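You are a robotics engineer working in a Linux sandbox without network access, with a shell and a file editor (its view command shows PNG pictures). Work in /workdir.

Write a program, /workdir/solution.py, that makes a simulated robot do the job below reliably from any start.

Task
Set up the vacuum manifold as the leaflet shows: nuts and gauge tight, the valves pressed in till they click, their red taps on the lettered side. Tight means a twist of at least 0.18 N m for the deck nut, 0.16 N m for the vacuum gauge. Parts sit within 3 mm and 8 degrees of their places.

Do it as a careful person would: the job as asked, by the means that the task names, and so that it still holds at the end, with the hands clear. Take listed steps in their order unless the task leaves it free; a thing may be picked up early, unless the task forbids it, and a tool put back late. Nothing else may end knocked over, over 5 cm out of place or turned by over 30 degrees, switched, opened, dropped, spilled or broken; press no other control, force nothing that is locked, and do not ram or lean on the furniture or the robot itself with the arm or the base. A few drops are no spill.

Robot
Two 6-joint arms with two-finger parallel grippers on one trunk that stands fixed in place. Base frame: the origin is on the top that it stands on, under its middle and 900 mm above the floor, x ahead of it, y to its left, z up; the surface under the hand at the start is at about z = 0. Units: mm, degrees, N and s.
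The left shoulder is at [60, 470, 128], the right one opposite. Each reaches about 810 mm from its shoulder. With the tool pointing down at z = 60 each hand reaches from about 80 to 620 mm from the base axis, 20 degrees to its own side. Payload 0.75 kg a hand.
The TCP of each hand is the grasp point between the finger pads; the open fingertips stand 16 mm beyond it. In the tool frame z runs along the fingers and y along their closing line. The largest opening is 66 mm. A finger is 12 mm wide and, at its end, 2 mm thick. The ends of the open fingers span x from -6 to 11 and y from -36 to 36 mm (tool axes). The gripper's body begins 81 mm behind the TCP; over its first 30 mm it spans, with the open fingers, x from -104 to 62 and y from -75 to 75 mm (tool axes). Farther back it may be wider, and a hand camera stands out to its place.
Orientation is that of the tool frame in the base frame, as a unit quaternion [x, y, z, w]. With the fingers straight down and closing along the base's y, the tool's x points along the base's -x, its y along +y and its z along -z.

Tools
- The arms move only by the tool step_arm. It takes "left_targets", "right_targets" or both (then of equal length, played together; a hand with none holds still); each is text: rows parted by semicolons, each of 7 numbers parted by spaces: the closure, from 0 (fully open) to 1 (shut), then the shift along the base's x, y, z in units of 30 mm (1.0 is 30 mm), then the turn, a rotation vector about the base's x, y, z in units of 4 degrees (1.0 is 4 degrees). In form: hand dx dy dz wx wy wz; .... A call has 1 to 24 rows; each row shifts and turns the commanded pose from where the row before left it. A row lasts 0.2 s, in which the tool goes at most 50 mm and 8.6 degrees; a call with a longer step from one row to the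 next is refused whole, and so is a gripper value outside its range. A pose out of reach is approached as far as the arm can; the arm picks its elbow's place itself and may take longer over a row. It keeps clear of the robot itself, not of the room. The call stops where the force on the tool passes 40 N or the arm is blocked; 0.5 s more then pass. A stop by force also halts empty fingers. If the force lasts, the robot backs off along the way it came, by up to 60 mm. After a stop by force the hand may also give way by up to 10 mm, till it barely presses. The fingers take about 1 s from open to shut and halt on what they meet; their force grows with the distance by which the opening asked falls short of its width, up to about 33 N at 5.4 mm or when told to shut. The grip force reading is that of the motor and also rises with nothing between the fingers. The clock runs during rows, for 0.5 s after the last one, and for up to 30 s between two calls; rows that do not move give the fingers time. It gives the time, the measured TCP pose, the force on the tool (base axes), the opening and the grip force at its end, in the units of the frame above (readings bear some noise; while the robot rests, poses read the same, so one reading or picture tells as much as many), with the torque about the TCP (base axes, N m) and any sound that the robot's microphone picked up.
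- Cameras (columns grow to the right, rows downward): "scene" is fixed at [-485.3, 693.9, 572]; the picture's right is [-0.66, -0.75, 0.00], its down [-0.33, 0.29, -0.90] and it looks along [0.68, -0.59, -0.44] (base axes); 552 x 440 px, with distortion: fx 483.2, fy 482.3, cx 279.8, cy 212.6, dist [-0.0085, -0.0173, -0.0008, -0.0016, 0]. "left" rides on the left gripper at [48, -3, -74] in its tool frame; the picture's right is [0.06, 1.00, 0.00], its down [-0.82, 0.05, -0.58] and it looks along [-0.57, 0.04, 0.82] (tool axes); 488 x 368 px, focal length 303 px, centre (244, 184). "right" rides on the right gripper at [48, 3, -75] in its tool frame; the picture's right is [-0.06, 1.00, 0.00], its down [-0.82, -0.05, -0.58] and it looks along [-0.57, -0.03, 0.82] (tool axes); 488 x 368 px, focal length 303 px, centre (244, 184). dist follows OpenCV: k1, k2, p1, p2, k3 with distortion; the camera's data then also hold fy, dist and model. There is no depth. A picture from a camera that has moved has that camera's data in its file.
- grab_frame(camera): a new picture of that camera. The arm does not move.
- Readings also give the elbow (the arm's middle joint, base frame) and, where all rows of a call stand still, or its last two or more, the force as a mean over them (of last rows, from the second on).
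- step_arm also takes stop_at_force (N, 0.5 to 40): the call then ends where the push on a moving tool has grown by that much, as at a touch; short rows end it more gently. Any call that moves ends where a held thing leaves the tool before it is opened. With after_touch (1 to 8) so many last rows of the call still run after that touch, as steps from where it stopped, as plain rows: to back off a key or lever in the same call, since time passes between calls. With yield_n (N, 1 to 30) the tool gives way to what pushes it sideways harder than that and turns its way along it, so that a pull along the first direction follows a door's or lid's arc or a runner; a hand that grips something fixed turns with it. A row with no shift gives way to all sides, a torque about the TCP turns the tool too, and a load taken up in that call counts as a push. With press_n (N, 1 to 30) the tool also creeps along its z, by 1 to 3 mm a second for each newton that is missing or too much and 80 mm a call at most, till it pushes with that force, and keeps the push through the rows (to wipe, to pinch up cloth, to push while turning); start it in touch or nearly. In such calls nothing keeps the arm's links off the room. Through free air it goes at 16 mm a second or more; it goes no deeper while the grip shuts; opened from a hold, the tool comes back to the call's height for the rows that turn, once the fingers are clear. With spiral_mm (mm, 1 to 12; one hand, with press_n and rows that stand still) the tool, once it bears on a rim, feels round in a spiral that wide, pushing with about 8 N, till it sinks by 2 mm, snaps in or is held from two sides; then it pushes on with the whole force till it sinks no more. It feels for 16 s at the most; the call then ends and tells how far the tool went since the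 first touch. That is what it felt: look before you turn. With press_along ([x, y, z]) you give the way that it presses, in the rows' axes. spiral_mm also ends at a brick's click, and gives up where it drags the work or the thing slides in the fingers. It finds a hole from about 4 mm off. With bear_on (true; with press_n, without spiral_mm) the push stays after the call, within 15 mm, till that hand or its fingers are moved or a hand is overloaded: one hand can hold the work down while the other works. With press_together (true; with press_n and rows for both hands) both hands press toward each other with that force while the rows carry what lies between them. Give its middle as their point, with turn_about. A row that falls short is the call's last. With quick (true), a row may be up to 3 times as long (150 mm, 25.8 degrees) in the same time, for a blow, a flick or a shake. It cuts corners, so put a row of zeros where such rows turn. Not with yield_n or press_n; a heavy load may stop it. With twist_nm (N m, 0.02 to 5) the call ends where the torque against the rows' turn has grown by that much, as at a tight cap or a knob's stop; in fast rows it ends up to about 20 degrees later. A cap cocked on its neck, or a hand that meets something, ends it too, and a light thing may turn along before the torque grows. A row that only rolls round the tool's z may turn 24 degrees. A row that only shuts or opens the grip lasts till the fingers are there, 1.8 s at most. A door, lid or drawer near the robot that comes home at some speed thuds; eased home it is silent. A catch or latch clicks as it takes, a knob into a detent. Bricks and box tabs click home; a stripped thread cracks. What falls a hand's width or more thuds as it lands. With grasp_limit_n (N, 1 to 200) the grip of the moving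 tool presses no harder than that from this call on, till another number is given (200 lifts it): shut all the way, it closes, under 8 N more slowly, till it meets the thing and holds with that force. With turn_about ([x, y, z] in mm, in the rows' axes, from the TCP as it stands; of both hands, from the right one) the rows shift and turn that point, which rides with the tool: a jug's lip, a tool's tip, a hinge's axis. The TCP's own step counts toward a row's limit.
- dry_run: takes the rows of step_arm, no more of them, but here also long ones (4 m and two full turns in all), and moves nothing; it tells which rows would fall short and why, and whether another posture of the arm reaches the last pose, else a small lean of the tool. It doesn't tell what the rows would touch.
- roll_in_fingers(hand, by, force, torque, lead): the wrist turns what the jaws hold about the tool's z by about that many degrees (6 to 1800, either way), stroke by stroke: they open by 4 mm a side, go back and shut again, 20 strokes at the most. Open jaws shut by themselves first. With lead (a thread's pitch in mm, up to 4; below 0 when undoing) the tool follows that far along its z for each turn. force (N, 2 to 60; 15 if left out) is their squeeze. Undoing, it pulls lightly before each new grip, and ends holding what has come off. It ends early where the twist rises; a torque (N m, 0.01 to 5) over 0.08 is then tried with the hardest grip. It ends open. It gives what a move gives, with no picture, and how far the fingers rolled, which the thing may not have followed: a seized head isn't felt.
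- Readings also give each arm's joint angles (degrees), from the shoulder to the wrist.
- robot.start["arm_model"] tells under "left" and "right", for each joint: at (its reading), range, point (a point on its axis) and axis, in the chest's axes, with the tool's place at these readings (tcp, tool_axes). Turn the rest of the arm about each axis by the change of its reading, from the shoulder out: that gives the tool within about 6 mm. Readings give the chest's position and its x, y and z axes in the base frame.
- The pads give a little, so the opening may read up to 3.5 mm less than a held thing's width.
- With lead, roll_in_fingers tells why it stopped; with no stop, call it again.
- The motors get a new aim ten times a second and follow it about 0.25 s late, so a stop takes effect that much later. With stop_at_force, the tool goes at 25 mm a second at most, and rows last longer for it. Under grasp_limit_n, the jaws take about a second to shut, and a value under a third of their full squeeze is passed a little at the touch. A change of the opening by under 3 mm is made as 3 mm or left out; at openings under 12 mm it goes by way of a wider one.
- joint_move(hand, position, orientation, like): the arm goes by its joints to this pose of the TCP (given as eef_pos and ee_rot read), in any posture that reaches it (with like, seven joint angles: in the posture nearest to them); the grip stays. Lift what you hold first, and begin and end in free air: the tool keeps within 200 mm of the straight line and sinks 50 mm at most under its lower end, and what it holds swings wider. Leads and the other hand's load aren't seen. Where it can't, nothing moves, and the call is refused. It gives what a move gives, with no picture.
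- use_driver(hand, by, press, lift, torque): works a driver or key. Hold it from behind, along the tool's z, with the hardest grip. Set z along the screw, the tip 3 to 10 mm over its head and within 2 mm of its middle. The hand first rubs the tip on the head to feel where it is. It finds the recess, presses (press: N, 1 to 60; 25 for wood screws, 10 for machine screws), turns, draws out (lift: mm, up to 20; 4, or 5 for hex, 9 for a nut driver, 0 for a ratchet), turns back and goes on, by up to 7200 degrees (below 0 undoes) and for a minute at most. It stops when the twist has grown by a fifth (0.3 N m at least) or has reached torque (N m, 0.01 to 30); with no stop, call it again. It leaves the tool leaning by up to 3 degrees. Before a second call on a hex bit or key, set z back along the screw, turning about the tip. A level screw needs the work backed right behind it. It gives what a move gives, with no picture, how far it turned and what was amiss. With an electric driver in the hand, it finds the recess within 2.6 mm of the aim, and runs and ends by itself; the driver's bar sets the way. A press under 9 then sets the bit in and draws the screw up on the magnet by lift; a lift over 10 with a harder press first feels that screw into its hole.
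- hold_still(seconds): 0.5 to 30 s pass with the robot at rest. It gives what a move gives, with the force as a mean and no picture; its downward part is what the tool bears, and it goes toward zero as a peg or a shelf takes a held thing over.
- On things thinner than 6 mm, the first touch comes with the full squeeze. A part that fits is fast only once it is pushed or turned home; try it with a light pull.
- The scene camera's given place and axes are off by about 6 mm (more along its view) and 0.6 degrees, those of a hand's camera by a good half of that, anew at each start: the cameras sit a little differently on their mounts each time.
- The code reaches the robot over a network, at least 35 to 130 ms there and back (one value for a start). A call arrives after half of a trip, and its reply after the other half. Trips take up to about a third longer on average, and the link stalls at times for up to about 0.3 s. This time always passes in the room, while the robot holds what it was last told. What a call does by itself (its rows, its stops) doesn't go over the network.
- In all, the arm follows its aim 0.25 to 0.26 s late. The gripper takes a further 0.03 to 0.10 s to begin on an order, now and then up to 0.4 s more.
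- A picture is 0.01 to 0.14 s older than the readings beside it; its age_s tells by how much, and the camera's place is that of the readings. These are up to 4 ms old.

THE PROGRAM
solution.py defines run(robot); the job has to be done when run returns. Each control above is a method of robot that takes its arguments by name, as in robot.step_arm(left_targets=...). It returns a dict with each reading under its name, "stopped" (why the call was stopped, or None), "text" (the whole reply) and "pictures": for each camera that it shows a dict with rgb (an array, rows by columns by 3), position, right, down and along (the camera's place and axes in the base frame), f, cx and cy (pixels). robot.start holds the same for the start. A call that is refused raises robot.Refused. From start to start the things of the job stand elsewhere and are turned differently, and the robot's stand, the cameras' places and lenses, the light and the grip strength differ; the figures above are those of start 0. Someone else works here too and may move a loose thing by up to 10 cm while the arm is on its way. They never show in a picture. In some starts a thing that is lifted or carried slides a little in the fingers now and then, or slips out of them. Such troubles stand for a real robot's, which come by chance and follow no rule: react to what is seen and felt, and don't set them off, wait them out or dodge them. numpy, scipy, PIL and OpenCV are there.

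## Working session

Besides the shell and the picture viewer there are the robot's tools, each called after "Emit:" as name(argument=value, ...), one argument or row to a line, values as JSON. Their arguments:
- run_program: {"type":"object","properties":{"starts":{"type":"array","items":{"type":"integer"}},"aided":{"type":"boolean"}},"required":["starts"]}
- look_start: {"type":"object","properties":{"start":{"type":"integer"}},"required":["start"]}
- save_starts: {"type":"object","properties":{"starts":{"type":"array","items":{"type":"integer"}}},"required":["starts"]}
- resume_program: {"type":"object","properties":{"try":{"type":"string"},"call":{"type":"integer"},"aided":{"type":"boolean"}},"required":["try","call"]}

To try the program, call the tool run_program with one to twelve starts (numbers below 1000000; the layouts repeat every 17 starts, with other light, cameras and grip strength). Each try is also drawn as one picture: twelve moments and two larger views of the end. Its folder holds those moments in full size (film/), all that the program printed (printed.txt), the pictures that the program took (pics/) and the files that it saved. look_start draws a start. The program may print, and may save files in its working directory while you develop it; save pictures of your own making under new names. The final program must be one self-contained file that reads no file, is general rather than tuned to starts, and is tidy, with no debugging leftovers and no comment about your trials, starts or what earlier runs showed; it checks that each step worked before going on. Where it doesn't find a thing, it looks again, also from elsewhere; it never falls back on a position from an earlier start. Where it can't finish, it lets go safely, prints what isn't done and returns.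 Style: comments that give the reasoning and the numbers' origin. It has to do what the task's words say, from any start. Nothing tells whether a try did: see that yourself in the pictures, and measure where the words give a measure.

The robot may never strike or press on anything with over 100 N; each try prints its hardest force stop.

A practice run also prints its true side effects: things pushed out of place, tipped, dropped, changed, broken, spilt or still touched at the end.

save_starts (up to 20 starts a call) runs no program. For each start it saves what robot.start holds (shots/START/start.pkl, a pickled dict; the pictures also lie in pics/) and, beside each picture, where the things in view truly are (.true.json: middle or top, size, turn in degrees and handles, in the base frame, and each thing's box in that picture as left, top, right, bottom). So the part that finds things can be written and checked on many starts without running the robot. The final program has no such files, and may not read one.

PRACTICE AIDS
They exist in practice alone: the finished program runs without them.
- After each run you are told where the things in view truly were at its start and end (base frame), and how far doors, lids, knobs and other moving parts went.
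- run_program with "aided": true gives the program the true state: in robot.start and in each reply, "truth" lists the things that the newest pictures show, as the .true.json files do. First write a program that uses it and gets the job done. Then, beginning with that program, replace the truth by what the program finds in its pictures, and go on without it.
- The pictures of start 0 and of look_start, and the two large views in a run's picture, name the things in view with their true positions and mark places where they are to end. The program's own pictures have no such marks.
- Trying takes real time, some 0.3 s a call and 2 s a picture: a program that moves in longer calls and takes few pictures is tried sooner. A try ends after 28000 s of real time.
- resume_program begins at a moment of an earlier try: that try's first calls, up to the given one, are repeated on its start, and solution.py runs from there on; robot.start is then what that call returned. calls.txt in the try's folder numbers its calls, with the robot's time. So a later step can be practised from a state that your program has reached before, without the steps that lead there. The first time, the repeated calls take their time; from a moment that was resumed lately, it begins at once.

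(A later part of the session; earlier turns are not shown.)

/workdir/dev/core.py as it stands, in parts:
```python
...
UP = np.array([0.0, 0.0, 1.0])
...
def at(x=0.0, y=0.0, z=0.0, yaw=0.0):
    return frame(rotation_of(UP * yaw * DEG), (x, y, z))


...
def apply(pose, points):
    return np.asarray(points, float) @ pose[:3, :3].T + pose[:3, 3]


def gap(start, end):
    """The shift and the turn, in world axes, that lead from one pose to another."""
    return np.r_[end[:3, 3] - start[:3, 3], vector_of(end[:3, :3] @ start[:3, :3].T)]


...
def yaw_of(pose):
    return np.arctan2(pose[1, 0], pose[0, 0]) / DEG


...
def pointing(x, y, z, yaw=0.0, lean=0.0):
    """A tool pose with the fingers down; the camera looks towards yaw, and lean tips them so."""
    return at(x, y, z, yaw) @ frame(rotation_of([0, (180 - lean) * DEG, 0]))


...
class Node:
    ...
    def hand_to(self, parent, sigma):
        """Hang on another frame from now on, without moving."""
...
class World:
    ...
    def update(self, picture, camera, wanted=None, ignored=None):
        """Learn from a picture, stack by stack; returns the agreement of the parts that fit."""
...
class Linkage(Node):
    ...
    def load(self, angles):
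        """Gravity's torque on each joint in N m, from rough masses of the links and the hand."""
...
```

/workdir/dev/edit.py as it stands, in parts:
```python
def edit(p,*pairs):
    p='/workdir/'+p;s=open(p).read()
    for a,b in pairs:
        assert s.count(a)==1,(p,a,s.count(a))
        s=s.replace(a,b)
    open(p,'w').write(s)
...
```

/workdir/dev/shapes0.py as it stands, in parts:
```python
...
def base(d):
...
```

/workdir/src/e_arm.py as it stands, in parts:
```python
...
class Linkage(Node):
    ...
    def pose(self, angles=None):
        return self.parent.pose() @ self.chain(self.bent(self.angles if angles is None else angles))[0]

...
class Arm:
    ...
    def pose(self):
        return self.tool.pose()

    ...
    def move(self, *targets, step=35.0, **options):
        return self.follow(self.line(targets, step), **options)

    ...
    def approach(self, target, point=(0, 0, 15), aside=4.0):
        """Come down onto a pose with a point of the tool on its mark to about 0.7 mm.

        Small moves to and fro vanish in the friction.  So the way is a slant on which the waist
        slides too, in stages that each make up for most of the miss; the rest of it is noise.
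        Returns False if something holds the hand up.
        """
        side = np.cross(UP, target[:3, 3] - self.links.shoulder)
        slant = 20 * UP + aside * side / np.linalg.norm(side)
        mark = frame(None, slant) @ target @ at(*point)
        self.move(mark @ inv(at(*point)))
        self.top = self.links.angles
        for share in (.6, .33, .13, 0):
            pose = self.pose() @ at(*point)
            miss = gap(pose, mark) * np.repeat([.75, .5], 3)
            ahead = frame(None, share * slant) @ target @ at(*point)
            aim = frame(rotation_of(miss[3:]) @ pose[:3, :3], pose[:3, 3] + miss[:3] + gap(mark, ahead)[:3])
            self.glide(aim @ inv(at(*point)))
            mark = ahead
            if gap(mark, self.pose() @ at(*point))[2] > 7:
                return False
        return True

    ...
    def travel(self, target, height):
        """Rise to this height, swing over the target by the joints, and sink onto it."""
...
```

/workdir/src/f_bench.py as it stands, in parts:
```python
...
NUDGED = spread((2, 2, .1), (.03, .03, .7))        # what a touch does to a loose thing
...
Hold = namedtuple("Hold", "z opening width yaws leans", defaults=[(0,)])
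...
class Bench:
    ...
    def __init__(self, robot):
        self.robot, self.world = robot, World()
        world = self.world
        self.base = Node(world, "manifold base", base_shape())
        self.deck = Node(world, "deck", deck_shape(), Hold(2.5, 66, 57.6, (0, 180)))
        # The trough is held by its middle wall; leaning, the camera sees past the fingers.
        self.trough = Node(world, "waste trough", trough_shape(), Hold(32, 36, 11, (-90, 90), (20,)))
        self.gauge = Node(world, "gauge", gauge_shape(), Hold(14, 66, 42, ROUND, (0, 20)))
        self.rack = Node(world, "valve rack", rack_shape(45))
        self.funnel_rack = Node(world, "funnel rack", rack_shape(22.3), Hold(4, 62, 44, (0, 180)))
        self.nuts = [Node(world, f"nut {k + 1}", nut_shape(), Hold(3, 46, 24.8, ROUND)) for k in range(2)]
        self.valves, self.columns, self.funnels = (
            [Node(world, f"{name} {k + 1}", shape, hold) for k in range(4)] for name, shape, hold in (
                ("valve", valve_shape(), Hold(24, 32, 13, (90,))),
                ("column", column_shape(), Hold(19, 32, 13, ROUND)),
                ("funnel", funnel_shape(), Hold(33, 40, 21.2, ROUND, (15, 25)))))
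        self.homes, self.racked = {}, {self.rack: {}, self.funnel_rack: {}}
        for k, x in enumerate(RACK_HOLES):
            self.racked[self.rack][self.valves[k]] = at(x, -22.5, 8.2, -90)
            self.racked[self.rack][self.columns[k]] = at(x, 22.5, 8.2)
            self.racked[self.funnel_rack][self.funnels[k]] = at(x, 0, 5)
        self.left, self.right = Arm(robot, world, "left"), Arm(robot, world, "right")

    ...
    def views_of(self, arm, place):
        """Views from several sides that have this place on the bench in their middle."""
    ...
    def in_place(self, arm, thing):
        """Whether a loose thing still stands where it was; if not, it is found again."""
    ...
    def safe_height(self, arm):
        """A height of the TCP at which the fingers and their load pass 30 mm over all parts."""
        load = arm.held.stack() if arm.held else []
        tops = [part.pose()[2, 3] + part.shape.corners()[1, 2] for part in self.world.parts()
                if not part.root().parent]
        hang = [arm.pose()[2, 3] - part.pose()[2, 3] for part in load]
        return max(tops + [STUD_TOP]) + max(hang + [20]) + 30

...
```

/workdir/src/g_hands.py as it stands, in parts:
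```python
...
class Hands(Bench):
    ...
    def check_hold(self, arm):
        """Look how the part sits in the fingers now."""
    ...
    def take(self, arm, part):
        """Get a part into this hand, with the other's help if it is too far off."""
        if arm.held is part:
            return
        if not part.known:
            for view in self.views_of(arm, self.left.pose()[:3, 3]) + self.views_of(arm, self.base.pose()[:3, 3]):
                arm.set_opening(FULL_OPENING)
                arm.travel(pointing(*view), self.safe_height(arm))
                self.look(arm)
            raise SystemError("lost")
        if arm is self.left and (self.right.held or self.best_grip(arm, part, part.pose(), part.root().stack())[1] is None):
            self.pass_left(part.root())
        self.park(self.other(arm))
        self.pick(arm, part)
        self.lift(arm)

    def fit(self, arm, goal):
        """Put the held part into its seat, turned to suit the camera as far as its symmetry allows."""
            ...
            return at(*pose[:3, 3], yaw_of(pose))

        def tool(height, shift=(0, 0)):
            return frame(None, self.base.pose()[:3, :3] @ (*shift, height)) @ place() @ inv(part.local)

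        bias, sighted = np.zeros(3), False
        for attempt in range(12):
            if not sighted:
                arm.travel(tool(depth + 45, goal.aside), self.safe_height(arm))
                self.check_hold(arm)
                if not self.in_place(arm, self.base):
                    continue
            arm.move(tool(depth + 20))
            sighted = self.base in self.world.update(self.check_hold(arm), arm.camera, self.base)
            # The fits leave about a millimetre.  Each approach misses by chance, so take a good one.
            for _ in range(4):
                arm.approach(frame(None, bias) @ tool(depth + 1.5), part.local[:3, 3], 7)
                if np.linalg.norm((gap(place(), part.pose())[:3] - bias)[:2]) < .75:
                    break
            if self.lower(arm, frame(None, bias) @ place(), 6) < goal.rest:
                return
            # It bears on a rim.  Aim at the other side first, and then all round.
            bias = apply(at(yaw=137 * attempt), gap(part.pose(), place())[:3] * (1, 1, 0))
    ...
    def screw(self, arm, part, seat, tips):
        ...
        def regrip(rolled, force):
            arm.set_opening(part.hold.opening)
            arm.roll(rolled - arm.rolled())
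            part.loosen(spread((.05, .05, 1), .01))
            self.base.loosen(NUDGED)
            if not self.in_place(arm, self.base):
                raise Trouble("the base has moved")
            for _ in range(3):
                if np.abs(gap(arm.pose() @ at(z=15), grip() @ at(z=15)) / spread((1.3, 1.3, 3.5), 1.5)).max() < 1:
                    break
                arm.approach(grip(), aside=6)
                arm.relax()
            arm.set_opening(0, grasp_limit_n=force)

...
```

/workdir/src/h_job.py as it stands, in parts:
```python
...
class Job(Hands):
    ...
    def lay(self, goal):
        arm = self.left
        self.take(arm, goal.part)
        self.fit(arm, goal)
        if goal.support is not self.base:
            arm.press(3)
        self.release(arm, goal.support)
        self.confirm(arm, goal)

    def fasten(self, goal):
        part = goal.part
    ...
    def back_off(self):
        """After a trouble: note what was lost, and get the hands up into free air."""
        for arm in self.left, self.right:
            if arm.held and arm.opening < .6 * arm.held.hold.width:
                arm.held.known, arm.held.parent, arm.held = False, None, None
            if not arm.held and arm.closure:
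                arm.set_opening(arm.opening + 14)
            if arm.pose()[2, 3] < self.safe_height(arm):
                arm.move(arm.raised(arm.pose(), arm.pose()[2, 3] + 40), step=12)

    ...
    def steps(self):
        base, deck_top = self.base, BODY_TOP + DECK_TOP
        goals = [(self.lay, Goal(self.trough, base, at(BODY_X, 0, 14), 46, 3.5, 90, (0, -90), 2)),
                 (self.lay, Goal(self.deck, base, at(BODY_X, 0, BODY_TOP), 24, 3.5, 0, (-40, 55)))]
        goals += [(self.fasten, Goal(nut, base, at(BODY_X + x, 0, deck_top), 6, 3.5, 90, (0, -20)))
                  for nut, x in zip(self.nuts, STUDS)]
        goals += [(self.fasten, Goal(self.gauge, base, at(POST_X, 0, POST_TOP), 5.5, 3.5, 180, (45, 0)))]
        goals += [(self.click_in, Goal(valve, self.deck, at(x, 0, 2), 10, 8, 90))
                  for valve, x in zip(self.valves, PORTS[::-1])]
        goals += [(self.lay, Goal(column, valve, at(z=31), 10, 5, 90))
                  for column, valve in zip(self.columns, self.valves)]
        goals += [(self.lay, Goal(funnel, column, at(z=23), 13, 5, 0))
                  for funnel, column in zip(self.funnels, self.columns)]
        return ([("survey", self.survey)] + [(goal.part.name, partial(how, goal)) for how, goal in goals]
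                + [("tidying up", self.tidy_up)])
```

```bash
cd /workdir && sed -n '/===== waste/,$p' runs/036_start29/log.txt | cut -c1-170 | head -34; grep -n -iE "passed|blocked|40 N" runs/036_start32/log.txt | head; python - <<'E'
import pickle,numpy as np
log=pickle.load(open('runs/036_start32/log.pkl','rb'))
for i,(n,kw,r) in enumerate(log):
    if r.get('stopped') and 'as much as' not in r['stopped'] and 'torque' not in r['stopped']: print(i,{k:v for k,v in kw.items() if 'targ' not in k},r['stopped'][:200])
E
```

```text
===== waste trough
15 t62 r look base:446/542 trough:368/468 vrack:62/70 v1:17/28 v2:19/34 v3:20/31 v4:22/36 c1:11/22 c2:11/16 c3:15/21 c4:13/19 frack:23/25 f1:44/44 f2:64/75 f3:44/51 deck:
17 t64 r look base:431/564 trough:338/407 vrack:65/73 v1:19/33 v2:19/31 v3:22/37 v4:16/32 c1:4/15 c2:7/22 c3:11/19 c4:8/17 deck:132/152
22 t72 r approach miss [ 0.07 -1.38 -2.31 -0.12  0.02  0.1 ]
23 t73 r stop_a=12 tips [ 243.77 -150.25   34.62] F [-0.8 -0.5  3.1] Tz 0.07 j6 -50 w 36.1  
25 t75 r PICKED waste trough w 11.0 heading 88 lean 20
25 t75 r set down at (170.0 -140.0 0.0 yaw 0.0 tilt 0.0)
27 t77 r hold waste trough:213/243 in tool [14.57  0.11 48.56] tilt 20.0 w 11.0
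29 t80 r hold waste trough:210/243 in tool [14.55  0.05 48.59] tilt 20.0 w 11.0
30 t83 r stop_a=6 tips [ 169.86 -134.37   35.13] F [0.1 0.7 2.1] Tz -0.09 j6 -36 w 11.0 row 9: F  
30 t83 r lower -> height 0.4 miss [-0.05  3.44]
33 t86 r look trough:369/467 base:334/380 vrack:31/44 v1:19/33 v2:20/39 v3:10/23 c1:10/21 c2:10/21 c3:10/18 deck:24/27
37 t96 l look 
37 t96 l find waste trough (182.1 -137.8 -0.0 yaw 0.4 tilt 0.0)
40 t100 l look trough:290/465 n2:28/35
42 t102 l look frack:26/29 n2:25/35
42 t102 l find waste trough NO
45 t109 l look frack:101/108 f1:63/77 f2:64/80 f3:57/80 f4:64/80 base:220/296 gauge:84/106 n2:38/55
45 t109 l find waste trough (99.0 -180.6 0.0 yaw 0.7 tilt 0.0)
waste trough: the waste trough is out of the left arm's reach
45 t109 l BACKOFF insist:1544 > lay:1479 > take:1367 > pick:1258
50 t120 r look trough:358/460 base:174/221 vrack:27/33 v1:20/32 v2:18/30 c1:12/16 c2:15/24 c3:12/17
52 t122 r look trough:321/404 base:183/226 vrack:14/26 v1:19/28 v2:29/43 c1:9/16 c2:22/31 c3:13/19
57 t129 r approach miss [ 0.77  0.58  0.3   0.02 -0.08  0.16]
58 t131 r stop_a=12 tips [  99.53 -179.43   33.12] F [1.3 1.9 5.1] Tz 0.04 j6 -17 w 35.0  
60 t133 r PICKED waste trough w 11.0 heading 90 lean 20
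60 t133 r set down at (170.0 -130.0 0.0 yaw 0.0 tilt 0.0)
62 t135 r hold waste trough:210/240 in tool [14.15 -0.15 46.49] tilt 19.9 w 11.0
64 t137 r hold waste trough:206/240 in tool [14.15 -0.07 46.52] tilt 19.9 w 11.0
65 t140 r stop_a=6 tips [ 172.24 -122.43   33.04] F [0.8 4.2 1.5] Tz 0.05 j6 -34 w 11.0 row 7: F  
65 t140 r lower -> height 0.4 miss [2.52 4.89]
68 t143 r look trough:357/450 base:360/411 vrack:34/47 v1:20/39 v2:22/37 v3:17/26 c1:7/16 c2:10/17 c3:13/27 deck:33/43
72 t154 l look trough:352/427 frack:34/39 f1:27/38 n2:44/58
74 t156 l look trough:265/330 n2:42/52
187:427 t685 r look base:81/111 deck:41/54 gauge:218/240 n2:16/43 frack:40/42 f1:42/59
193:442 t718 r look base:166/205 deck:49/54 gauge:219/240 n2:7/25
285:615 t953 l press_=30 tips [163.34 218.16 103.57] F [-0.9  5.  -1. ] Tz 0.0 j6 -88 w 5.3 row 5: F passed its limit at 44 N (the readings are from aft heard: snap | stops so far: 1, the hardest at 44 N
615 {'press_n': 30, 'press_along': [-0.03508896093030221, 0.09941465912244549, -1.0022527078398897]} stopped in row 5 (left hand): the force on the tool passed its limit at 44 N (the readings are from after the stop); the commanded pose is now the measured one
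```

```bash
cd /workdir && cat dev/edit.py && cat solution.py && python - <<'E'
import sys;sys.path.insert(0,'dev')
from edit import *
edit('src/e_arm.py',("""            if gap(mark, self.pose() @ at(*point))[2] > 7:
""","""            if share < .6 and gap(mark, self.pose() @ at(*point))[2] > 7:     # friction may take the first
"""))
edit('src/f_bench.py',("Hold(32, 36, 11,","Hold(27, 36, 11,"))
edit('src/g_hands.py',("""            for view in self.views_of(arm, self.left.pose()[:3, 3]) + self.views_of(arm, self.base.pose()[:3, 3]):
""","""            for view in self.views_of(arm, part.pose()[:3, 3] * (1, 1, 0)):
"""),("""                arm.travel(tool(depth + 45, goal.aside), self.safe_height(arm))
                self.check_hold(arm)
                if not self.in_place(arm, self.base):
                    continue
            arm.move(tool(depth + 20))
            sighted = self.base in self.world.update(self.check_hold(arm), arm.camera, self.base)
""","""                arm.travel(tool(depth + 45, goal.aside or (0, 0)), self.safe_height(arm))
                self.check_hold(arm)
                if goal.aside and not self.in_place(arm, self.base):
                    continue
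            arm.move(tool(depth + 20))
            sighted = self.base in self.world.update(self.check_hold(arm), arm.camera, goal.aside and self.base)
"""))
edit('src/h_job.py',("""        arm = self.left
        self.take(arm, goal.part)
        self.fit(arm, goal)
        if goal.support""","""        arm = self.left
        if not goal.aside:                    # the part will hide the base: take the bearings first
            above = apply(self.base.pose() @ goal.seat, UP * 120)
            arm.travel(pointing(*above, yaw_of(self.base.pose()) + goal.facing, goal.part.hold.leans[0]),
                       self.safe_height(arm))
            self.in_place(arm, self.base)
        self.take(arm, goal.part)
        self.fit(arm, goal)
        if goal.support"""),("90, (0, -90), 2))","90, None, 2))"),
("""                arm.held.known, arm.held.parent, arm.held = False, None, None
""","""                arm.held.hand_to(None, NUDGED)
                arm.held.known, arm.held = False, None
"""),("""        for _ in range(3):
            try:""","""        for _ in range(5):
            try:"""))
E
python dev/build.py && export OMP_NUM_THREADS=1 OPENBLAS_NUM_THREADS=1 && cat dev/t_plan.py | head -70
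```

```text
def edit(p,*pairs):
    p='/workdir/'+p;s=open(p).read()
    for a,b in pairs:
        assert s.count(a)==1,(p,a,s.count(a))
        s=s.replace(a,b)
    open(p,'w').write(s)
def between(p,a,b,new):
    p='/workdir/'+p;s=open(p).read();i=s.index(a);j=s.index(b,i) if b else len(s)
    open(p,'w').write(s[:i]+new+s[j:])
import sys; sys.path.insert(0,'/workdir/dev')
from dbg import *
def run(robot):
    sys.stdout=open('log.txt','w',buffering=1)
    drive(robot)
# kinematic rehearsal on the true layouts: reach and clearance of every planned path
import sys,json,glob; sys.path.insert(0,'/workdir/dev')
from dbg import *
class Fake:
    Refused=RuntimeError
    def __init__(s,k): s.start=pickle.load(open(f'/workdir/shots/{k}/start.pkl','rb'))
def build(k,rng=None):
    b=Job(Fake(k));tr=json.load(open(glob.glob(f'/workdir/shots/{k}/pics/*scene*.true.json')[0]))['things']
    def get(n): return [t for t in tr if t['name']==n]
    def P(t): return at(*t['centre'][:2],0,t['yaw'])
    for th,n in((b.base,'manifold base'),(b.deck,'manifold deck'),(b.trough,'waste trough'),(b.gauge,'vacuum gauge')): th.put(None,P(get(n)[0]),NUDGED)
    N=get('deck nut')
    for i in (0,1): b.nuts[i].put(None,P(N[i]) if i<len(N) else at(130,-330),NUDGED)
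    F=get('column funnel');b.funnel_rack.put(None,at(*np.mean([f['centre'][:2] for f in F],0),0,F[0]['yaw']+90),NUDGED)
    C=get('spin column');b.rack.put(None,at(*np.mean([f['centre'][:2] for f in C],0),0,C[0]['yaw']+90)@at(0,-22.5),NUDGED)
    for r,d in b.racked.items():
        for p,l in d.items(): p.put(r,l,IN_RACK)
    return b
def mock(b,rep):
    def play(arm,commands,**o):
        for c in commands[:-1] if len(commands)>2 else commands:
            arm.links.angles=c;rep['elbow']=min(rep.get('elbow',999),c[2])
            if rep.get('travel'):
                pts=apply(arm.pose(),hand_points(arm.opening))
                if arm.held:
                    for p in arm.held.stack(): pts=np.vstack([pts,apply(p.pose(),p.shape.rows[::6,:3])])
                    low=arm.held.pose()[2,3]
                d=b.clearance(pts,[])
                if d<rep.get('clear',(99,))[0]: rep['clear']=(round(d),arm.side,arm.pose()[:3,3].round().tolist())
        arm.links.angles=commands[-1];return True
    Arm.play=play;Arm.follow=lambda arm,path,**o:play(arm,list(path)+[path[-1]]*2)
    Arm.relax=lambda a:None;Arm.press=lambda a,f:setattr(a,'heard','snap')
    def so(arm,o,**k): arm.opening=o if o else rep['w']
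    Arm.set_opening=so
    if not hasattr(Arm,'_travel'): Arm._travel=Arm.travel;Hands._pick=Hands.pick;Hands._rs=Hands.relay_spot
    def travel(arm,*a): rep['travel']=1;Arm._travel(arm,*a);rep['travel']=0
    Arm.travel=travel
    def pick(s,arm,p):
        rep['w']=p.hold.width;m=s.best_grip(arm,p,p.pose(),p.stack())[0];rep['merit']=min(rep.get('merit',99),round(m) if m>-99 else -99);Hands._pick(s,arm,p)
    Hands.pick=pick
    def rs(s,t): x=Hands._rs(s,t);rep['relay']=x[:2,3].tolist();return x
    Hands.relay_spot=rs
    Bench.in_place=lambda s,a,t:True;Hands.check_hold=lambda s,a:None;World.update=lambda *a:{b.base:0}
    def lower(s,arm,place,f): arm.move(place@inv(arm.held.local));return 0
    Hands.lower=lower
    def seated(s,arm,p,seat): p.put(p.parent,seat,NUDGED);return True
    Hands.seated=seated
    def screw(s,arm,p,seat,tips): arm.opening=p.hold.opening;arm.move(at(z=45)@arm.pose())
    Hands.screw=screw
if __name__=='__main__':
  for k in sys.argv[1:]:
    b=build(int(k));rep={};mock(b,rep);b.park(b.right);out=[]
    for name,step in b.steps()[1:]:
        rep.clear()
        try: step()
        except Trouble as e: out.append(f'{name} !!! {e}');break
        s=''
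        if rep.get('clear',(99,))[0]<10: s+=f" clear{rep['clear']}"
        if rep.get('merit',99)<6: s+=f" merit{rep['merit']}"
        if rep.get('elbow',99)<38: s+=f" elbow{rep['elbow']:.0f}"
        if 'relay' in rep and 'nut' not in name: s+=f" relay{rep['relay']}"
        if s: out.append(name+s)
    print(k,' | '.join(out),flush=True)
```

Emit:
run_program(
  starts=[34,35,36,37,38,39,40,41,42,43,44,45],
)

```text
start 34: the program ran to its end; ended at 1403 s after 935 calls; force stops 0; side effects: none; picture: runs/037_start34/film.png
truly, at the start (base frame, mm): manifold base middle [272.0, 159.0, 42.0], turned -104.0 degrees; waste trough middle [259.0, -90.0, 22.0], turned 28.0 degrees; manifold deck middle [290.0, 379.0, 6.0], turned -1.0 degrees; spin column middle [211.0, 528.0, 26.0], turned -97.0 degrees; column funnel middle [152.0, -205.0, 34.0], turned -92.0 degrees; spin column middle [255.0, 522.0, 26.0], turned -97.0 degrees; column funnel middle [197.0, -206.0, 34.0], turned -92.0 degrees; spin column middle [300.0, 517.0, 26.0], turned -97.0 degrees; column funnel middle [242.0, -207.0, 34.0], turned -92.0 degrees; spin column middle [345.0, 512.0, 26.0], turned -97.0 degrees; column funnel middle [287.0, -209.0, 34.0], turned -92.0 degrees; deck nut middle [96.0, -242.0, 8.0], turned -82.0 degrees; deck nut middle [226.0, -322.0, 8.0], turned -101.0 degrees; vacuum gauge middle [342.0, -308.0, 18.0], turned -58.0 degrees; luer valve middle [202.0, 483.0, 29.0], turned -97.0 degrees; luer valve middle [247.0, 478.0, 29.0], turned -97.0 degrees
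truly, at the end (base frame, mm): manifold base middle [258.0, 166.0, 42.0], turned -101.0 degrees; manifold deck middle [265.0, 196.0, 66.0], turned 79.0 degrees; spin column middle [253.0, 137.0, 111.0], turned -129.0 degrees; column funnel middle [253.0, 137.0, 145.0], turned -12.0 degrees; spin column middle [261.0, 176.0, 111.0], turned -121.0 degrees; column funnel middle [261.0, 176.0, 145.0], turned -27.0 degrees; spin column middle [268.0, 216.0, 111.0], turned -120.0 degrees; column funnel middle [268.0, 216.0, 145.0], turned 153.0 degrees; spin column middle [276.0, 254.0, 111.0], turned -120.0 degrees; column funnel middle [275.0, 254.0, 145.0], turned 153.0 degrees; deck nut middle [284.0, 298.0, 80.0], turned 13.0 degrees; deck nut middle [244.0, 92.0, 80.0], turned -56.0 degrees; vacuum gauge middle [231.0, 26.0, 68.0], turned -47.0 degrees; luer valve middle [250.0, 137.0, 83.0], turned -101.0 degrees; luer valve middle [258.0, 177.0, 82.0], turned -101.0 degrees; luer valve middle [265.0, 216.0, 82.0], turned -101.0 degrees

start 35: the program ran to its end; ended at 1915 s after 1164 calls; force stops 1, the hardest at 41 N; side effects: none; picture: runs/037_start35/film.png
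truly, at the start (base frame, mm): manifold base middle [246.0, 137.0, 42.0], turned -79.0 degrees; waste trough middle [284.0, -114.0, 22.0], turned 8.0 degrees; manifold deck middle [326.0, 357.0, 6.0], turned 0.0 degrees; spin column middle [267.0, 513.0, 26.0], turned -89.0 degrees; column funnel middle [207.0, -199.0, 34.0], turned -88.0 degrees; spin column middle [312.0, 514.0, 26.0], turned -89.0 degrees; column funnel middle [252.0, -198.0, 34.0], turned -88.0 degrees; spin column middle [357.0, 515.0, 26.0], turned -89.0 degrees; column funnel middle [297.0, -196.0, 34.0], turned -88.0 degrees; spin column middle [402.0, 516.0, 26.0], turned -89.0 degrees; column funnel middle [342.0, -194.0, 34.0], turned -88.0 degrees; deck nut middle [109.0, -212.0, 8.0], turned -77.0 degrees; deck nut middle [133.0, -273.0, 8.0], turned -108.0 degrees; vacuum gauge middle [427.0, -253.0, 18.0], turned -123.0 degrees; luer valve middle [265.0, 468.0, 29.0], turned -89.0 degrees; luer valve middle [310.0, 469.0, 29.0], turned -89.0 degrees
truly, at the end (base frame, mm): manifold base middle [227.0, 143.0, 42.0], turned -80.0 degrees; manifold deck middle [222.0, 173.0, 66.0], turned -80.0 degrees; spin column middle [232.0, 114.0, 111.0], turned -98.0 degrees; column funnel middle [232.0, 114.0, 145.0], turned -7.0 degrees; spin column middle [225.0, 153.0, 112.0], turned -98.0 degrees; column funnel middle [225.0, 153.0, 146.0], turned -151.0 degrees; spin column middle [218.0, 193.0, 111.0], turned -80.0 degrees; column funnel middle [218.0, 192.0, 145.0], turned -152.0 degrees; spin column middle [211.0, 233.0, 111.0], turned -80.0 degrees; column funnel middle [211.0, 233.0, 145.0], turned -95.0 degrees; deck nut middle [239.0, 69.0, 80.0], turned 31.0 degrees; deck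 nut middle [204.0, 276.0, 80.0], turned -111.0 degrees; vacuum gauge middle [251.0, 3.0, 68.0], turned -46.0 degrees; luer valve middle [229.0, 114.0, 82.0], turned -81.0 degrees; luer valve middle [222.0, 153.0, 83.0], turned -80.0 degrees; luer valve middle [215.0, 192.0, 83.0], turned -80.0 degrees

start 36: the program ran to its end; ended at 1256 s after 840 calls; force stops 20, the hardest at 42 N; side effects: none; picture: runs/037_start36/film.png
truly, at the start (base frame, mm): manifold base middle [253.0, 141.0, 42.0], turned -97.0 degrees; waste trough middle [230.0, -104.0, 22.0], turned -12.0 degrees; manifold deck middle [299.0, 365.0, 6.0], turned 0.0 degrees; spin column middle [235.0, 533.0, 26.0], turned -102.0 degrees; column funnel middle [123.0, -218.0, 34.0], turned -94.0 degrees; spin column middle [279.0, 524.0, 26.0], turned -102.0 degrees; column funnel middle [168.0, -222.0, 34.0], turned -94.0 degrees; spin column middle [323.0, 515.0, 26.0], turned -102.0 degrees; column funnel middle [212.0, -225.0, 34.0], turned -94.0 degrees; spin column middle [367.0, 506.0, 26.0], turned -102.0 degrees; column funnel middle [257.0, -228.0, 34.0], turned -94.0 degrees; deck nut middle [167.0, -303.0, 8.0], turned -54.0 degrees; deck nut middle [261.0, -320.0, 8.0], turned -56.0 degrees; vacuum gauge middle [381.0, -330.0, 18.0], turned -80.0 degrees; luer valve middle [223.0, 490.0, 29.0], turned -102.0 degrees; luer valve middle [267.0, 481.0, 29.0], turned -102.0 degrees
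truly, at the end (base frame, mm): manifold base middle [248.0, 143.0, 42.0], turned -97.0 degrees; manifold deck middle [252.0, 173.0, 66.0], turned 82.0 degrees; spin column middle [234.0, 533.0, 26.0], turned -102.0 degrees; column funnel middle [123.0, -218.0, 34.0], turned -94.0 degrees; spin column middle [279.0, 524.0, 26.0], turned -102.0 degrees; column funnel middle [168.0, -222.0, 34.0], turned -94.0 degrees; spin column middle [323.0, 515.0, 26.0], turned -102.0 degrees; column funnel middle [212.0, -225.0, 34.0], turned -94.0 degrees; spin column middle [367.0, 506.0, 26.0], turned -102.0 degrees; column funnel middle [257.0, -228.0, 34.0], turned -94.0 degrees; deck nut middle [238.0, 69.0, 80.0], turned 77.0 degrees; deck nut middle [265.0, 277.0, 80.0], turned -144.0 degrees; vacuum gauge middle [230.0, 3.0, 68.0], turned -20.0 degrees; luer valve middle [241.0, 114.0, 83.0], turned -98.0 degrees; luer valve middle [246.0, 154.0, 83.0], turned -97.0 degrees; luer valve middle [252.0, 194.0, 83.0], turned -98.0 degrees

start 37: the program ran to its end; ended at 1628 s after 1030 calls; force stops 0; side effects: none; picture: runs/037_start37/film.png
truly, at the start (base frame, mm): manifold base middle [230.0, 111.0, 42.0], turned -107.0 degrees; waste trough middle [315.0, -147.0, 22.0], turned -3.0 degrees; manifold deck middle [256.0, 380.0, 6.0], turned 11.0 degrees; spin column middle [223.0, 522.0, 26.0], turned -87.0 degrees; column funnel middle [241.0, -220.0, 34.0], turned -93.0 degrees; spin column middle [268.0, 524.0, 26.0], turned -87.0 degrees; column funnel middle [286.0, -222.0, 34.0], turned -93.0 degrees; spin column middle [313.0, 527.0, 26.0], turned -87.0 degrees; column funnel middle [331.0, -225.0, 34.0], turned -93.0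 degrees; spin column middle [358.0, 529.0, 26.0], turned -87.0 degrees; column funnel middle [376.0, -227.0, 34.0], turned -93.0 degrees; deck nut middle [301.0, -336.0, 8.0], turned -94.0 degrees; deck nut middle [177.0, -299.0, 8.0], turned -100.0 degrees; vacuum gauge middle [446.0, -177.0, 18.0], turned -101.0 degrees; luer valve middle [223.0, 477.0, 29.0], turned -87.0 degrees; luer valve middle [268.0, 479.0, 29.0], turned -87.0 degrees
truly, at the end (base frame, mm): manifold base middle [223.0, 115.0, 42.0], turned -106.0 degrees; manifold deck middle [231.0, 145.0, 66.0], turned -106.0 degrees; spin column middle [213.0, 87.0, 111.0], turned -129.0 degrees; column funnel middle [213.0, 87.0, 145.0], turned -44.0 degrees; spin column middle [225.0, 126.0, 111.0], turned -124.0 degrees; column funnel middle [225.0, 126.0, 145.0], turned -167.0 degrees; spin column middle [236.0, 164.0, 111.0], turned -127.0 degrees; column funnel middle [236.0, 163.0, 145.0], turned 179.0 degrees; spin column middle [247.0, 202.0, 111.0], turned -131.0 degrees; column funnel middle [246.0, 202.0, 145.0], turned -121.0 degrees; deck nut middle [261.0, 244.0, 80.0], turned -36.0 degrees; deck nut middle [201.0, 43.0, 80.0], turned -30.0 degrees; vacuum gauge middle [183.0, -21.0, 68.0], turned -146.0 degrees; luer valve middle [211.0, 88.0, 83.0], turned -106.0 degrees; luer valve middle [222.0, 127.0, 82.0], turned -108.0 degrees; luer valve middle [233.0, 165.0, 82.0], turned -106.0 degrees

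start 38: the program ran to its end; ended at 654 s after 506 calls; force stops 0; side effects: none; picture: runs/037_start38/film.png
truly, at the start (base frame, mm): manifold base middle [228.0, 164.0, 42.0], turned -80.0 degrees; waste trough middle [173.0, -115.0, 22.0], turned 12.0 degrees; manifold deck middle [297.0, 392.0, 6.0], turned 0.0 degrees; spin column middle [245.0, 527.0, 26.0], turned -95.0 degrees; column funnel middle [323.0, -210.0, 34.0], turned -89.0 degrees; spin column middle [289.0, 523.0, 26.0], turned -95.0 degrees; column funnel middle [368.0, -210.0, 34.0], turned -89.0 degrees; spin column middle [334.0, 519.0, 26.0], turned -95.0 degrees; column funnel middle [413.0, -209.0, 34.0], turned -89.0 degrees; spin column middle [379.0, 515.0, 26.0], turned -95.0 degrees; column funnel middle [458.0, -209.0, 34.0], turned -89.0 degrees; deck nut middle [122.0, -223.0, 8.0], turned -117.0 degrees; deck nut middle [152.0, -322.0, 8.0], turned -98.0 degrees; vacuum gauge middle [218.0, -213.0, 18.0], turned -54.0 degrees; luer valve middle [238.0, 483.0, 29.0], turned -95.0 degrees; luer valve middle [282.0, 479.0, 29.0], turned -95.0 degrees
truly, at the end (base frame, mm): manifold base middle [228.0, 163.0, 42.0], turned -80.0 degrees; waste trough middle [223.0, 191.0, 36.0], turned 100.0 degrees; manifold deck middle [315.0, 354.0, 6.0], turned -8.0 degrees; spin column middle [245.0, 527.0, 26.0], turned -95.0 degrees; column funnel middle [323.0, -210.0, 34.0], turned -89.0 degrees; spin column middle [289.0, 523.0, 26.0], turned -95.0 degrees; column funnel middle [368.0, -210.0, 34.0], turned -89.0 degrees; spin column middle [334.0, 519.0, 26.0], turned -95.0 degrees; column funnel middle [413.0, -209.0, 34.0], turned -89.0 degrees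; spin column middle [379.0, 515.0, 26.0], turned -95.0 degrees; column funnel middle [458.0, -209.0, 34.0], turned -89.0 degrees; deck nut middle [122.0, -223.0, 8.0], turned -117.0 degrees; deck nut middle [152.0, -322.0, 8.0], turned -98.0 degrees; vacuum gauge middle [218.0, -213.0, 18.0], turned -54.0 degrees; luer valve middle [238.0, 483.0, 29.0], turned -95.0 degrees; luer valve middle [282.0, 479.0, 29.0], turned -95.0 degrees

start 39: the program ran to its end; ended at 1234 s after 821 calls; force stops 19, the hardest at 45 N; side effects: none; picture: runs/037_start39/film.png
truly, at the start (base frame, mm): manifold base middle [195.0, 142.0, 42.0], turned -73.0 degrees; waste trough middle [283.0, -97.0, 22.0], turned 20.0 degrees; manifold deck middle [298.0, 389.0, 6.0], turned -1.0 degrees; spin column middle [216.0, 521.0, 26.0], turned -97.0 degrees; column funnel middle [203.0, -223.0, 34.0], turned -90.0 degrees; spin column middle [261.0, 516.0, 26.0], turned -97.0 degrees; column funnel middle [248.0, -223.0, 34.0], turned -90.0 degrees; spin column middle [306.0, 511.0, 26.0], turned -97.0 degrees; column funnel middle [293.0, -224.0, 34.0], turned -90.0 degrees; spin column middle [350.0, 506.0, 26.0], turned -97.0 degrees; column funnel middle [338.0, -224.0, 34.0], turned -90.0 degrees; deck nut middle [141.0, -204.0, 8.0], turned -82.0 degrees; deck nut middle [317.0, -311.0, 8.0], turned -75.0 degrees; vacuum gauge middle [447.0, -263.0, 18.0], turned -121.0 degrees; luer valve middle [208.0, 477.0, 29.0], turned -97.0 degrees; luer valve middle [253.0, 472.0, 29.0], turned -97.0 degrees
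truly, at the end (base frame, mm): manifold base middle [190.0, 151.0, 42.0], turned -74.0 degrees; waste trough middle [182.0, 178.0, 36.0], turned 107.0 degrees; manifold deck middle [182.0, 179.0, 66.0], turned -74.0 degrees; spin column middle [216.0, 521.0, 26.0], turned -97.0 degrees; column funnel middle [203.0, -223.0, 34.0], turned -90.0 degrees; spin column middle [261.0, 516.0, 26.0], turned -97.0 degrees; column funnel middle [248.0, -223.0, 34.0], turned -90.0 degrees; spin column middle [306.0, 511.0, 26.0], turned -97.0 degrees; column funnel middle [293.0, -224.0, 34.0], turned -90.0 degrees; spin column middle [351.0, 506.0, 26.0], turned -97.0 degrees; column funnel middle [338.0, -224.0, 34.0], turned -90.0 degrees; deck nut middle [152.0, 280.0, 80.0], turned -128.0 degrees; deck nut middle [211.0, 79.0, 80.0], turned -137.0 degrees; vacuum gauge middle [230.0, 14.0, 68.0], turned -8.0 degrees; luer valve middle [196.0, 121.0, 83.0], turned -73.0 degrees; luer valve middle [95.0, 110.0, 8.0], turned 56.0 degrees

start 40: the program ran to its end; ended at 1478 s after 959 calls; force stops 0; side effects: none; picture: runs/037_start40/film.png
truly, at the start (base frame, mm): manifold base middle [190.0, 148.0, 42.0], turned -70.0 degrees; waste trough middle [210.0, -85.0, 22.0], turned -4.0 degrees; manifold deck middle [323.0, 382.0, 6.0], turned 3.0 degrees; spin column middle [190.0, 513.0, 26.0], turned -84.0 degrees; column funnel middle [173.0, -218.0, 34.0], turned -94.0 degrees; spin column middle [235.0, 518.0, 26.0], turned -84.0 degrees; column funnel middle [218.0, -221.0, 34.0], turned -94.0 degrees; spin column middle [280.0, 523.0, 26.0], turned -84.0 degrees; column funnel middle [263.0, -223.0, 34.0], turned -94.0 degrees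; spin column middle [325.0, 527.0, 26.0], turned -84.0 degrees; column funnel middle [308.0, -226.0, 34.0], turned -94.0 degrees; deck nut middle [99.0, -221.0, 8.0], turned -76.0 degrees; deck nut middle [360.0, -215.0, 8.0], turned -90.0 degrees; vacuum gauge middle [348.0, -334.0, 18.0], turned -81.0 degrees; luer valve middle [192.0, 468.0, 29.0], turned -84.0 degrees; luer valve middle [237.0, 473.0, 29.0], turned -84.0 degrees
truly, at the end (base frame, mm): manifold base middle [186.0, 152.0, 42.0], turned -72.0 degrees; manifold deck middle [177.0, 182.0, 66.0], turned -72.0 degrees; column funnel middle [195.0, 125.0, 145.0], turned 2.0 degrees; column funnel middle [183.0, 163.0, 145.0], turned -146.0 degrees; column funnel middle [170.0, 201.0, 146.0], turned -162.0 degrees; spin column middle [158.0, 239.0, 112.0], turned -73.0 degrees; column funnel middle [158.0, 239.0, 146.0], turned -103.0 degrees; deck nut middle [144.0, 281.0, 80.0], turned -83.0 degrees; luer valve middle [180.0, 162.0, 82.0], turned -72.0 degrees; luer valve middle [168.0, 200.0, 83.0], turned -72.0 degrees; luer valve middle [156.0, 238.0, 84.0], turned -73.0 degrees; wide parts block middle [261.0, 495.0, 9.0], turned -86.0 degrees; narrow parts block middle [242.0, -221.0, 9.0], turned -93.0 degrees; tip box lid middle [560.0, -299.0, 56.0], turned to -0.0 degrees (shut 0.0, open 110.0); tip box middle [560.0, -300.0, 20.0], turned -180.0 degrees; tip box lid middle [641.0, 500.0, 118.0], turned to -0.0 degrees (shut 0.0, open 110.0)
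truly, parts that move: tip box lid turns from 0 (shut) to 110 (open) degrees: -0 at the start, -0 to -0 on the way, -0 at the end; tip box lid turns from 0 (shut) to 110 (open) degrees: -0 at the start, -0 to -0 on the way, -0 at the end

start 41: the program ran to its end; ended at 1458 s after 977 calls; force stops 0; side effects: none; picture: runs/037_start41/film.png
truly, at the start (base frame, mm): manifold base middle [233.0, 101.0, 42.0], turned -91.0 degrees; waste trough middle [275.0, -135.0, 22.0], turned 2.0 degrees; manifold deck middle [246.0, 345.0, 6.0], turned 0.0 degrees; column funnel middle [205.0, -202.0, 34.0], turned -96.0 degrees; spin column middle [264.0, 508.0, 26.0], turned -89.0 degrees; column funnel middle [250.0, -207.0, 34.0], turned -96.0 degrees; spin column middle [309.0, 509.0, 26.0], turned -89.0 degrees; column funnel middle [295.0, -211.0, 34.0], turned -96.0 degrees; spin column middle [354.0, 510.0, 26.0], turned -89.0 degrees; column funnel middle [340.0, -215.0, 34.0], turned -96.0 degrees; deck nut middle [69.0, -249.0, 8.0], turned -120.0 degrees; deck nut middle [144.0, -230.0, 8.0], turned -102.0 degrees; vacuum gauge middle [434.0, -240.0, 18.0], turned -112.0 degrees; luer valve middle [262.0, 463.0, 29.0], turned -89.0 degrees; luer valve middle [307.0, 464.0, 29.0], turned -89.0 degrees; luer valve middle [352.0, 465.0, 29.0], turned -89.0 degrees
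truly, at the end (base frame, mm): manifold base middle [220.0, 109.0, 42.0], turned -89.0 degrees; manifold deck middle [219.0, 139.0, 66.0], turned -89.0 degrees; spin column middle [220.0, 79.0, 111.0], turned -107.0 degrees; column funnel middle [220.0, 79.0, 145.0], turned -29.0 degrees; spin column middle [219.0, 119.0, 111.0], turned -106.0 degrees; column funnel middle [219.0, 119.0, 145.0], turned -151.0 degrees; spin column middle [218.0, 159.0, 111.0], turned -89.0 degrees; column funnel middle [218.0, 159.0, 145.0], turned -104.0 degrees; spin column middle [217.0, 199.0, 111.0], turned -88.0 degrees; column funnel middle [217.0, 199.0, 145.0], turned -103.0 degrees; deck nut middle [217.0, 244.0, 80.0], turned -92.0 degrees; deck nut middle [221.0, 34.0, 80.0], turned -75.0 degrees; vacuum gauge middle [223.0, -33.0, 68.0], turned -43.0 degrees; luer valve middle [217.0, 79.0, 82.0], turned -88.0 degrees; luer valve middle [217.0, 119.0, 82.0], turned -89.0 degrees; luer valve middle [216.0, 159.0, 82.0], turned -89.0 degrees

start 42: the program ran to its end; ended at 646 s after 468 calls; force stops 0; side effects: none; picture: runs/037_start42/film.png
truly, at the start (base frame, mm): manifold base middle [250.0, 118.0, 42.0], turned -106.0 degrees; waste trough middle [237.0, -113.0, 22.0], turned -3.0 degrees; manifold deck middle [339.0, 386.0, 6.0], turned 3.0 degrees; spin column middle [261.0, 530.0, 26.0], turned -91.0 degrees; column funnel middle [205.0, -196.0, 34.0], turned -89.0 degrees; spin column middle [306.0, 529.0, 26.0], turned -91.0 degrees; column funnel middle [250.0, -195.0, 34.0], turned -89.0 degrees; spin column middle [351.0, 529.0, 26.0], turned -91.0 degrees; column funnel middle [295.0, -194.0, 34.0], turned -89.0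 degrees; spin column middle [396.0, 528.0, 26.0], turned -91.0 degrees; column funnel middle [340.0, -194.0, 34.0], turned -89.0 degrees; deck nut middle [129.0, -304.0, 8.0], turned -126.0 degrees; deck nut middle [219.0, -295.0, 8.0], turned -110.0 degrees; vacuum gauge middle [383.0, -262.0, 18.0], turned -69.0 degrees; luer valve middle [257.0, 485.0, 29.0], turned -91.0 degrees; luer valve middle [302.0, 484.0, 29.0], turned -91.0 degrees
truly, at the end (base frame, mm): manifold base middle [251.0, 123.0, 42.0], turned -106.0 degrees; waste trough middle [260.0, 157.0, 59.0], turned 74.0 degrees; manifold deck middle [339.0, 386.0, 6.0], turned 3.0 degrees; spin column middle [261.0, 530.0, 26.0], turned -91.0 degrees; column funnel middle [205.0, -196.0, 34.0], turned -89.0 degrees; spin column middle [306.0, 529.0, 26.0], turned -91.0 degrees; column funnel middle [250.0, -195.0, 34.0], turned -89.0 degrees; spin column middle [351.0, 529.0, 26.0], turned -91.0 degrees; column funnel middle [295.0, -194.0, 34.0], turned -89.0 degrees; spin column middle [396.0, 528.0, 26.0], turned -91.0 degrees; column funnel middle [340.0, -194.0, 34.0], turned -89.0 degrees; deck nut middle [129.0, -304.0, 8.0], turned -126.0 degrees; deck nut middle [219.0, -295.0, 8.0], turned -110.0 degrees; vacuum gauge middle [383.0, -262.0, 18.0], turned -69.0 degrees; luer valve middle [257.0, 485.0, 29.0], turned -91.0 degrees; luer valve middle [302.0, 484.0, 29.0], turned -91.0 degrees

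start 43: the program ran to its end; ended at 2674 s after 1252 calls; force stops 0; side effects: vm column3 is still touched; picture: runs/037_start43/film.png
truly, at the start (base frame, mm): manifold base middle [209.0, 132.0, 42.0], turned -64.0 degrees; waste trough middle [271.0, -112.0, 22.0], turned -21.0 degrees; manifold deck middle [288.0, 385.0, 6.0], turned 2.0 degrees; spin column middle [204.0, 523.0, 26.0], turned -97.0 degrees; column funnel middle [214.0, -220.0, 34.0], turned -89.0 degrees; spin column middle [248.0, 518.0, 26.0], turned -97.0 degrees; column funnel middle [259.0, -220.0, 34.0], turned -89.0 degrees; spin column middle [293.0, 512.0, 26.0], turned -97.0 degrees; column funnel middle [304.0, -219.0, 34.0], turned -89.0 degrees; spin column middle [338.0, 507.0, 26.0], turned -97.0 degrees; column funnel middle [349.0, -218.0, 34.0], turned -89.0 degrees; deck nut middle [134.0, -284.0, 8.0], turned -101.0 degrees; deck nut middle [147.0, -205.0, 8.0], turned -101.0 degrees; vacuum gauge middle [332.0, -294.0, 18.0], turned -103.0 degrees; luer valve middle [195.0, 479.0, 29.0], turned -97.0 degrees; luer valve middle [240.0, 474.0, 29.0], turned -97.0 degrees
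truly, at the end (base frame, mm): manifold base middle [204.0, 132.0, 42.0], turned -67.0 degrees; manifold deck middle [191.0, 160.0, 66.0], turned -66.0 degrees; spin column middle [215.0, 105.0, 111.0], turned -93.0 degrees; column funnel middle [214.0, -220.0, 34.0], turned -89.0 degrees; spin column middle [199.0, 141.0, 111.0], turned -86.0 degrees; column funnel middle [259.0, -220.0, 34.0], turned -89.0 degrees; spin column middle [183.0, 178.0, 111.0], turned -84.0 degrees; column funnel middle [304.0, -219.0, 34.0], turned -89.0 degrees; spin column middle [285.0, 379.0, 205.0], turned -111.0 degrees; column funnel middle [349.0, -218.0, 34.0], turned -89.0 degrees; deck nut middle [150.0, 256.0, 80.0], turned -60.0 degrees; luer valve middle [213.0, 104.0, 82.0], turned -65.0 degrees; luer valve middle [196.0, 140.0, 82.0], turned -67.0 degrees; luer valve middle [180.0, 177.0, 82.0], turned -66.0 degrees; luer valve middle [164.0, 213.0, 83.0], turned -66.0 degrees; wide parts block middle [268.0, 493.0, 9.0], turned -97.0 degrees

start 44: the program ran to its end; ended at 125 s after 67 calls; force stops 0; side effects: none; picture: runs/037_start44/film.png
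truly, at the start (base frame, mm): manifold base middle [239.0, 86.0, 42.0], turned -84.0 degrees; waste trough middle [205.0, -139.0, 22.0], turned 3.0 degrees; manifold deck middle [166.0, 341.0, 6.0], turned 11.0 degrees; spin column middle [252.0, 526.0, 26.0], turned -98.0 degrees; column funnel middle [203.0, -225.0, 34.0], turned -84.0 degrees; spin column middle [296.0, 520.0, 26.0], turned -98.0 degrees; column funnel middle [248.0, -220.0, 34.0], turned -84.0 degrees; spin column middle [341.0, 514.0, 26.0], turned -98.0 degrees; column funnel middle [293.0, -215.0, 34.0], turned -84.0 degrees; spin column middle [385.0, 508.0, 26.0], turned -98.0 degrees; column funnel middle [338.0, -211.0, 34.0], turned -84.0 degrees; deck nut middle [92.0, -292.0, 8.0], turned -108.0 degrees; deck nut middle [384.0, -296.0, 8.0], turned -102.0 degrees; vacuum gauge middle [433.0, -204.0, 18.0], turned -89.0 degrees; luer valve middle [243.0, 482.0, 29.0], turned -98.0 degrees; luer valve middle [287.0, 476.0, 29.0], turned -98.0 degrees
truly, at the end (base frame, mm): manifold base middle [239.0, 86.0, 42.0], turned -84.0 degrees; waste trough middle [236.0, 117.0, 36.0], turned 95.0 degrees; manifold deck middle [166.0, 341.0, 6.0], turned 11.0 degrees; spin column middle [252.0, 526.0, 26.0], turned -98.0 degrees; column funnel middle [203.0, -225.0, 34.0], turned -84.0 degrees; spin column middle [296.0, 520.0, 26.0], turned -98.0 degrees; column funnel middle [248.0, -220.0, 34.0], turned -84.0 degrees; spin column middle [341.0, 514.0, 26.0], turned -98.0 degrees; column funnel middle [293.0, -215.0, 34.0], turned -84.0 degrees; spin column middle [385.0, 508.0, 26.0], turned -98.0 degrees; column funnel middle [338.0, -211.0, 34.0], turned -84.0 degrees; deck nut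 middle [92.0, -292.0, 8.0], turned -108.0 degrees; deck nut middle [384.0, -296.0, 8.0], turned -102.0 degrees; vacuum gauge middle [433.0, -204.0, 18.0], turned -89.0 degrees; luer valve middle [287.0, 476.0, 29.0], turned -98.0 degrees; luer valve middle [332.0, 470.0, 29.0], turned -98.0 degrees

start 45: the program ran to its end; ended at 1641 s after 1063 calls; force stops 0; side effects: none; picture: runs/037_start45/film.png
truly, at the start (base frame, mm): manifold base middle [271.0, 78.0, 42.0], turned -86.0 degrees; waste trough middle [247.0, -141.0, 22.0], turned 5.0 degrees; manifold deck middle [339.0, 370.0, 6.0], turned 8.0 degrees; spin column middle [280.0, 530.0, 26.0], turned -98.0 degrees; column funnel middle [190.0, -223.0, 34.0], turned -85.0 degrees; spin column middle [324.0, 524.0, 26.0], turned -98.0 degrees; column funnel middle [235.0, -219.0, 34.0], turned -85.0 degrees; spin column middle [369.0, 518.0, 26.0], turned -98.0 degrees; column funnel middle [279.0, -215.0, 34.0], turned -85.0 degrees; spin column middle [413.0, 511.0, 26.0], turned -98.0 degrees; column funnel middle [324.0, -212.0, 34.0], turned -85.0 degrees; deck nut middle [125.0, -200.0, 8.0], turned -75.0 degrees; deck nut middle [381.0, -267.0, 8.0], turned -73.0 degrees; vacuum gauge middle [449.0, -201.0, 18.0], turned -82.0 degrees; luer valve middle [270.0, 486.0, 29.0], turned -98.0 degrees; luer valve middle [315.0, 480.0, 29.0], turned -98.0 degrees
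truly, at the end (base frame, mm): manifold base middle [262.0, 80.0, 42.0], turned -87.0 degrees; manifold deck middle [260.0, 109.0, 66.0], turned -87.0 degrees; spin column middle [263.0, 50.0, 111.0], turned -117.0 degrees; column funnel middle [263.0, 50.0, 145.0], turned -86.0 degrees; spin column middle [261.0, 90.0, 111.0], turned -104.0 degrees; column funnel middle [261.0, 90.0, 145.0], turned -118.0 degrees; spin column middle [259.0, 129.0, 111.0], turned -107.0 degrees; column funnel middle [258.0, 129.0, 145.0], turned -147.0 degrees; spin column middle [256.0, 169.0, 111.0], turned -102.0 degrees; column funnel middle [255.0, 169.0, 145.0], turned -86.0 degrees; deck nut middle [266.0, 5.0, 80.0], turned -93.0 degrees; deck nut middle [254.0, 215.0, 80.0], turned 72.0 degrees; vacuum gauge middle [270.0, -62.0, 68.0], turned -12.0 degrees; luer valve middle [261.0, 49.0, 83.0], turned -86.0 degrees; luer valve middle [258.0, 89.0, 82.0], turned -87.0 degrees; luer valve middle [256.0, 129.0, 82.0], turned -87.0 degrees
```

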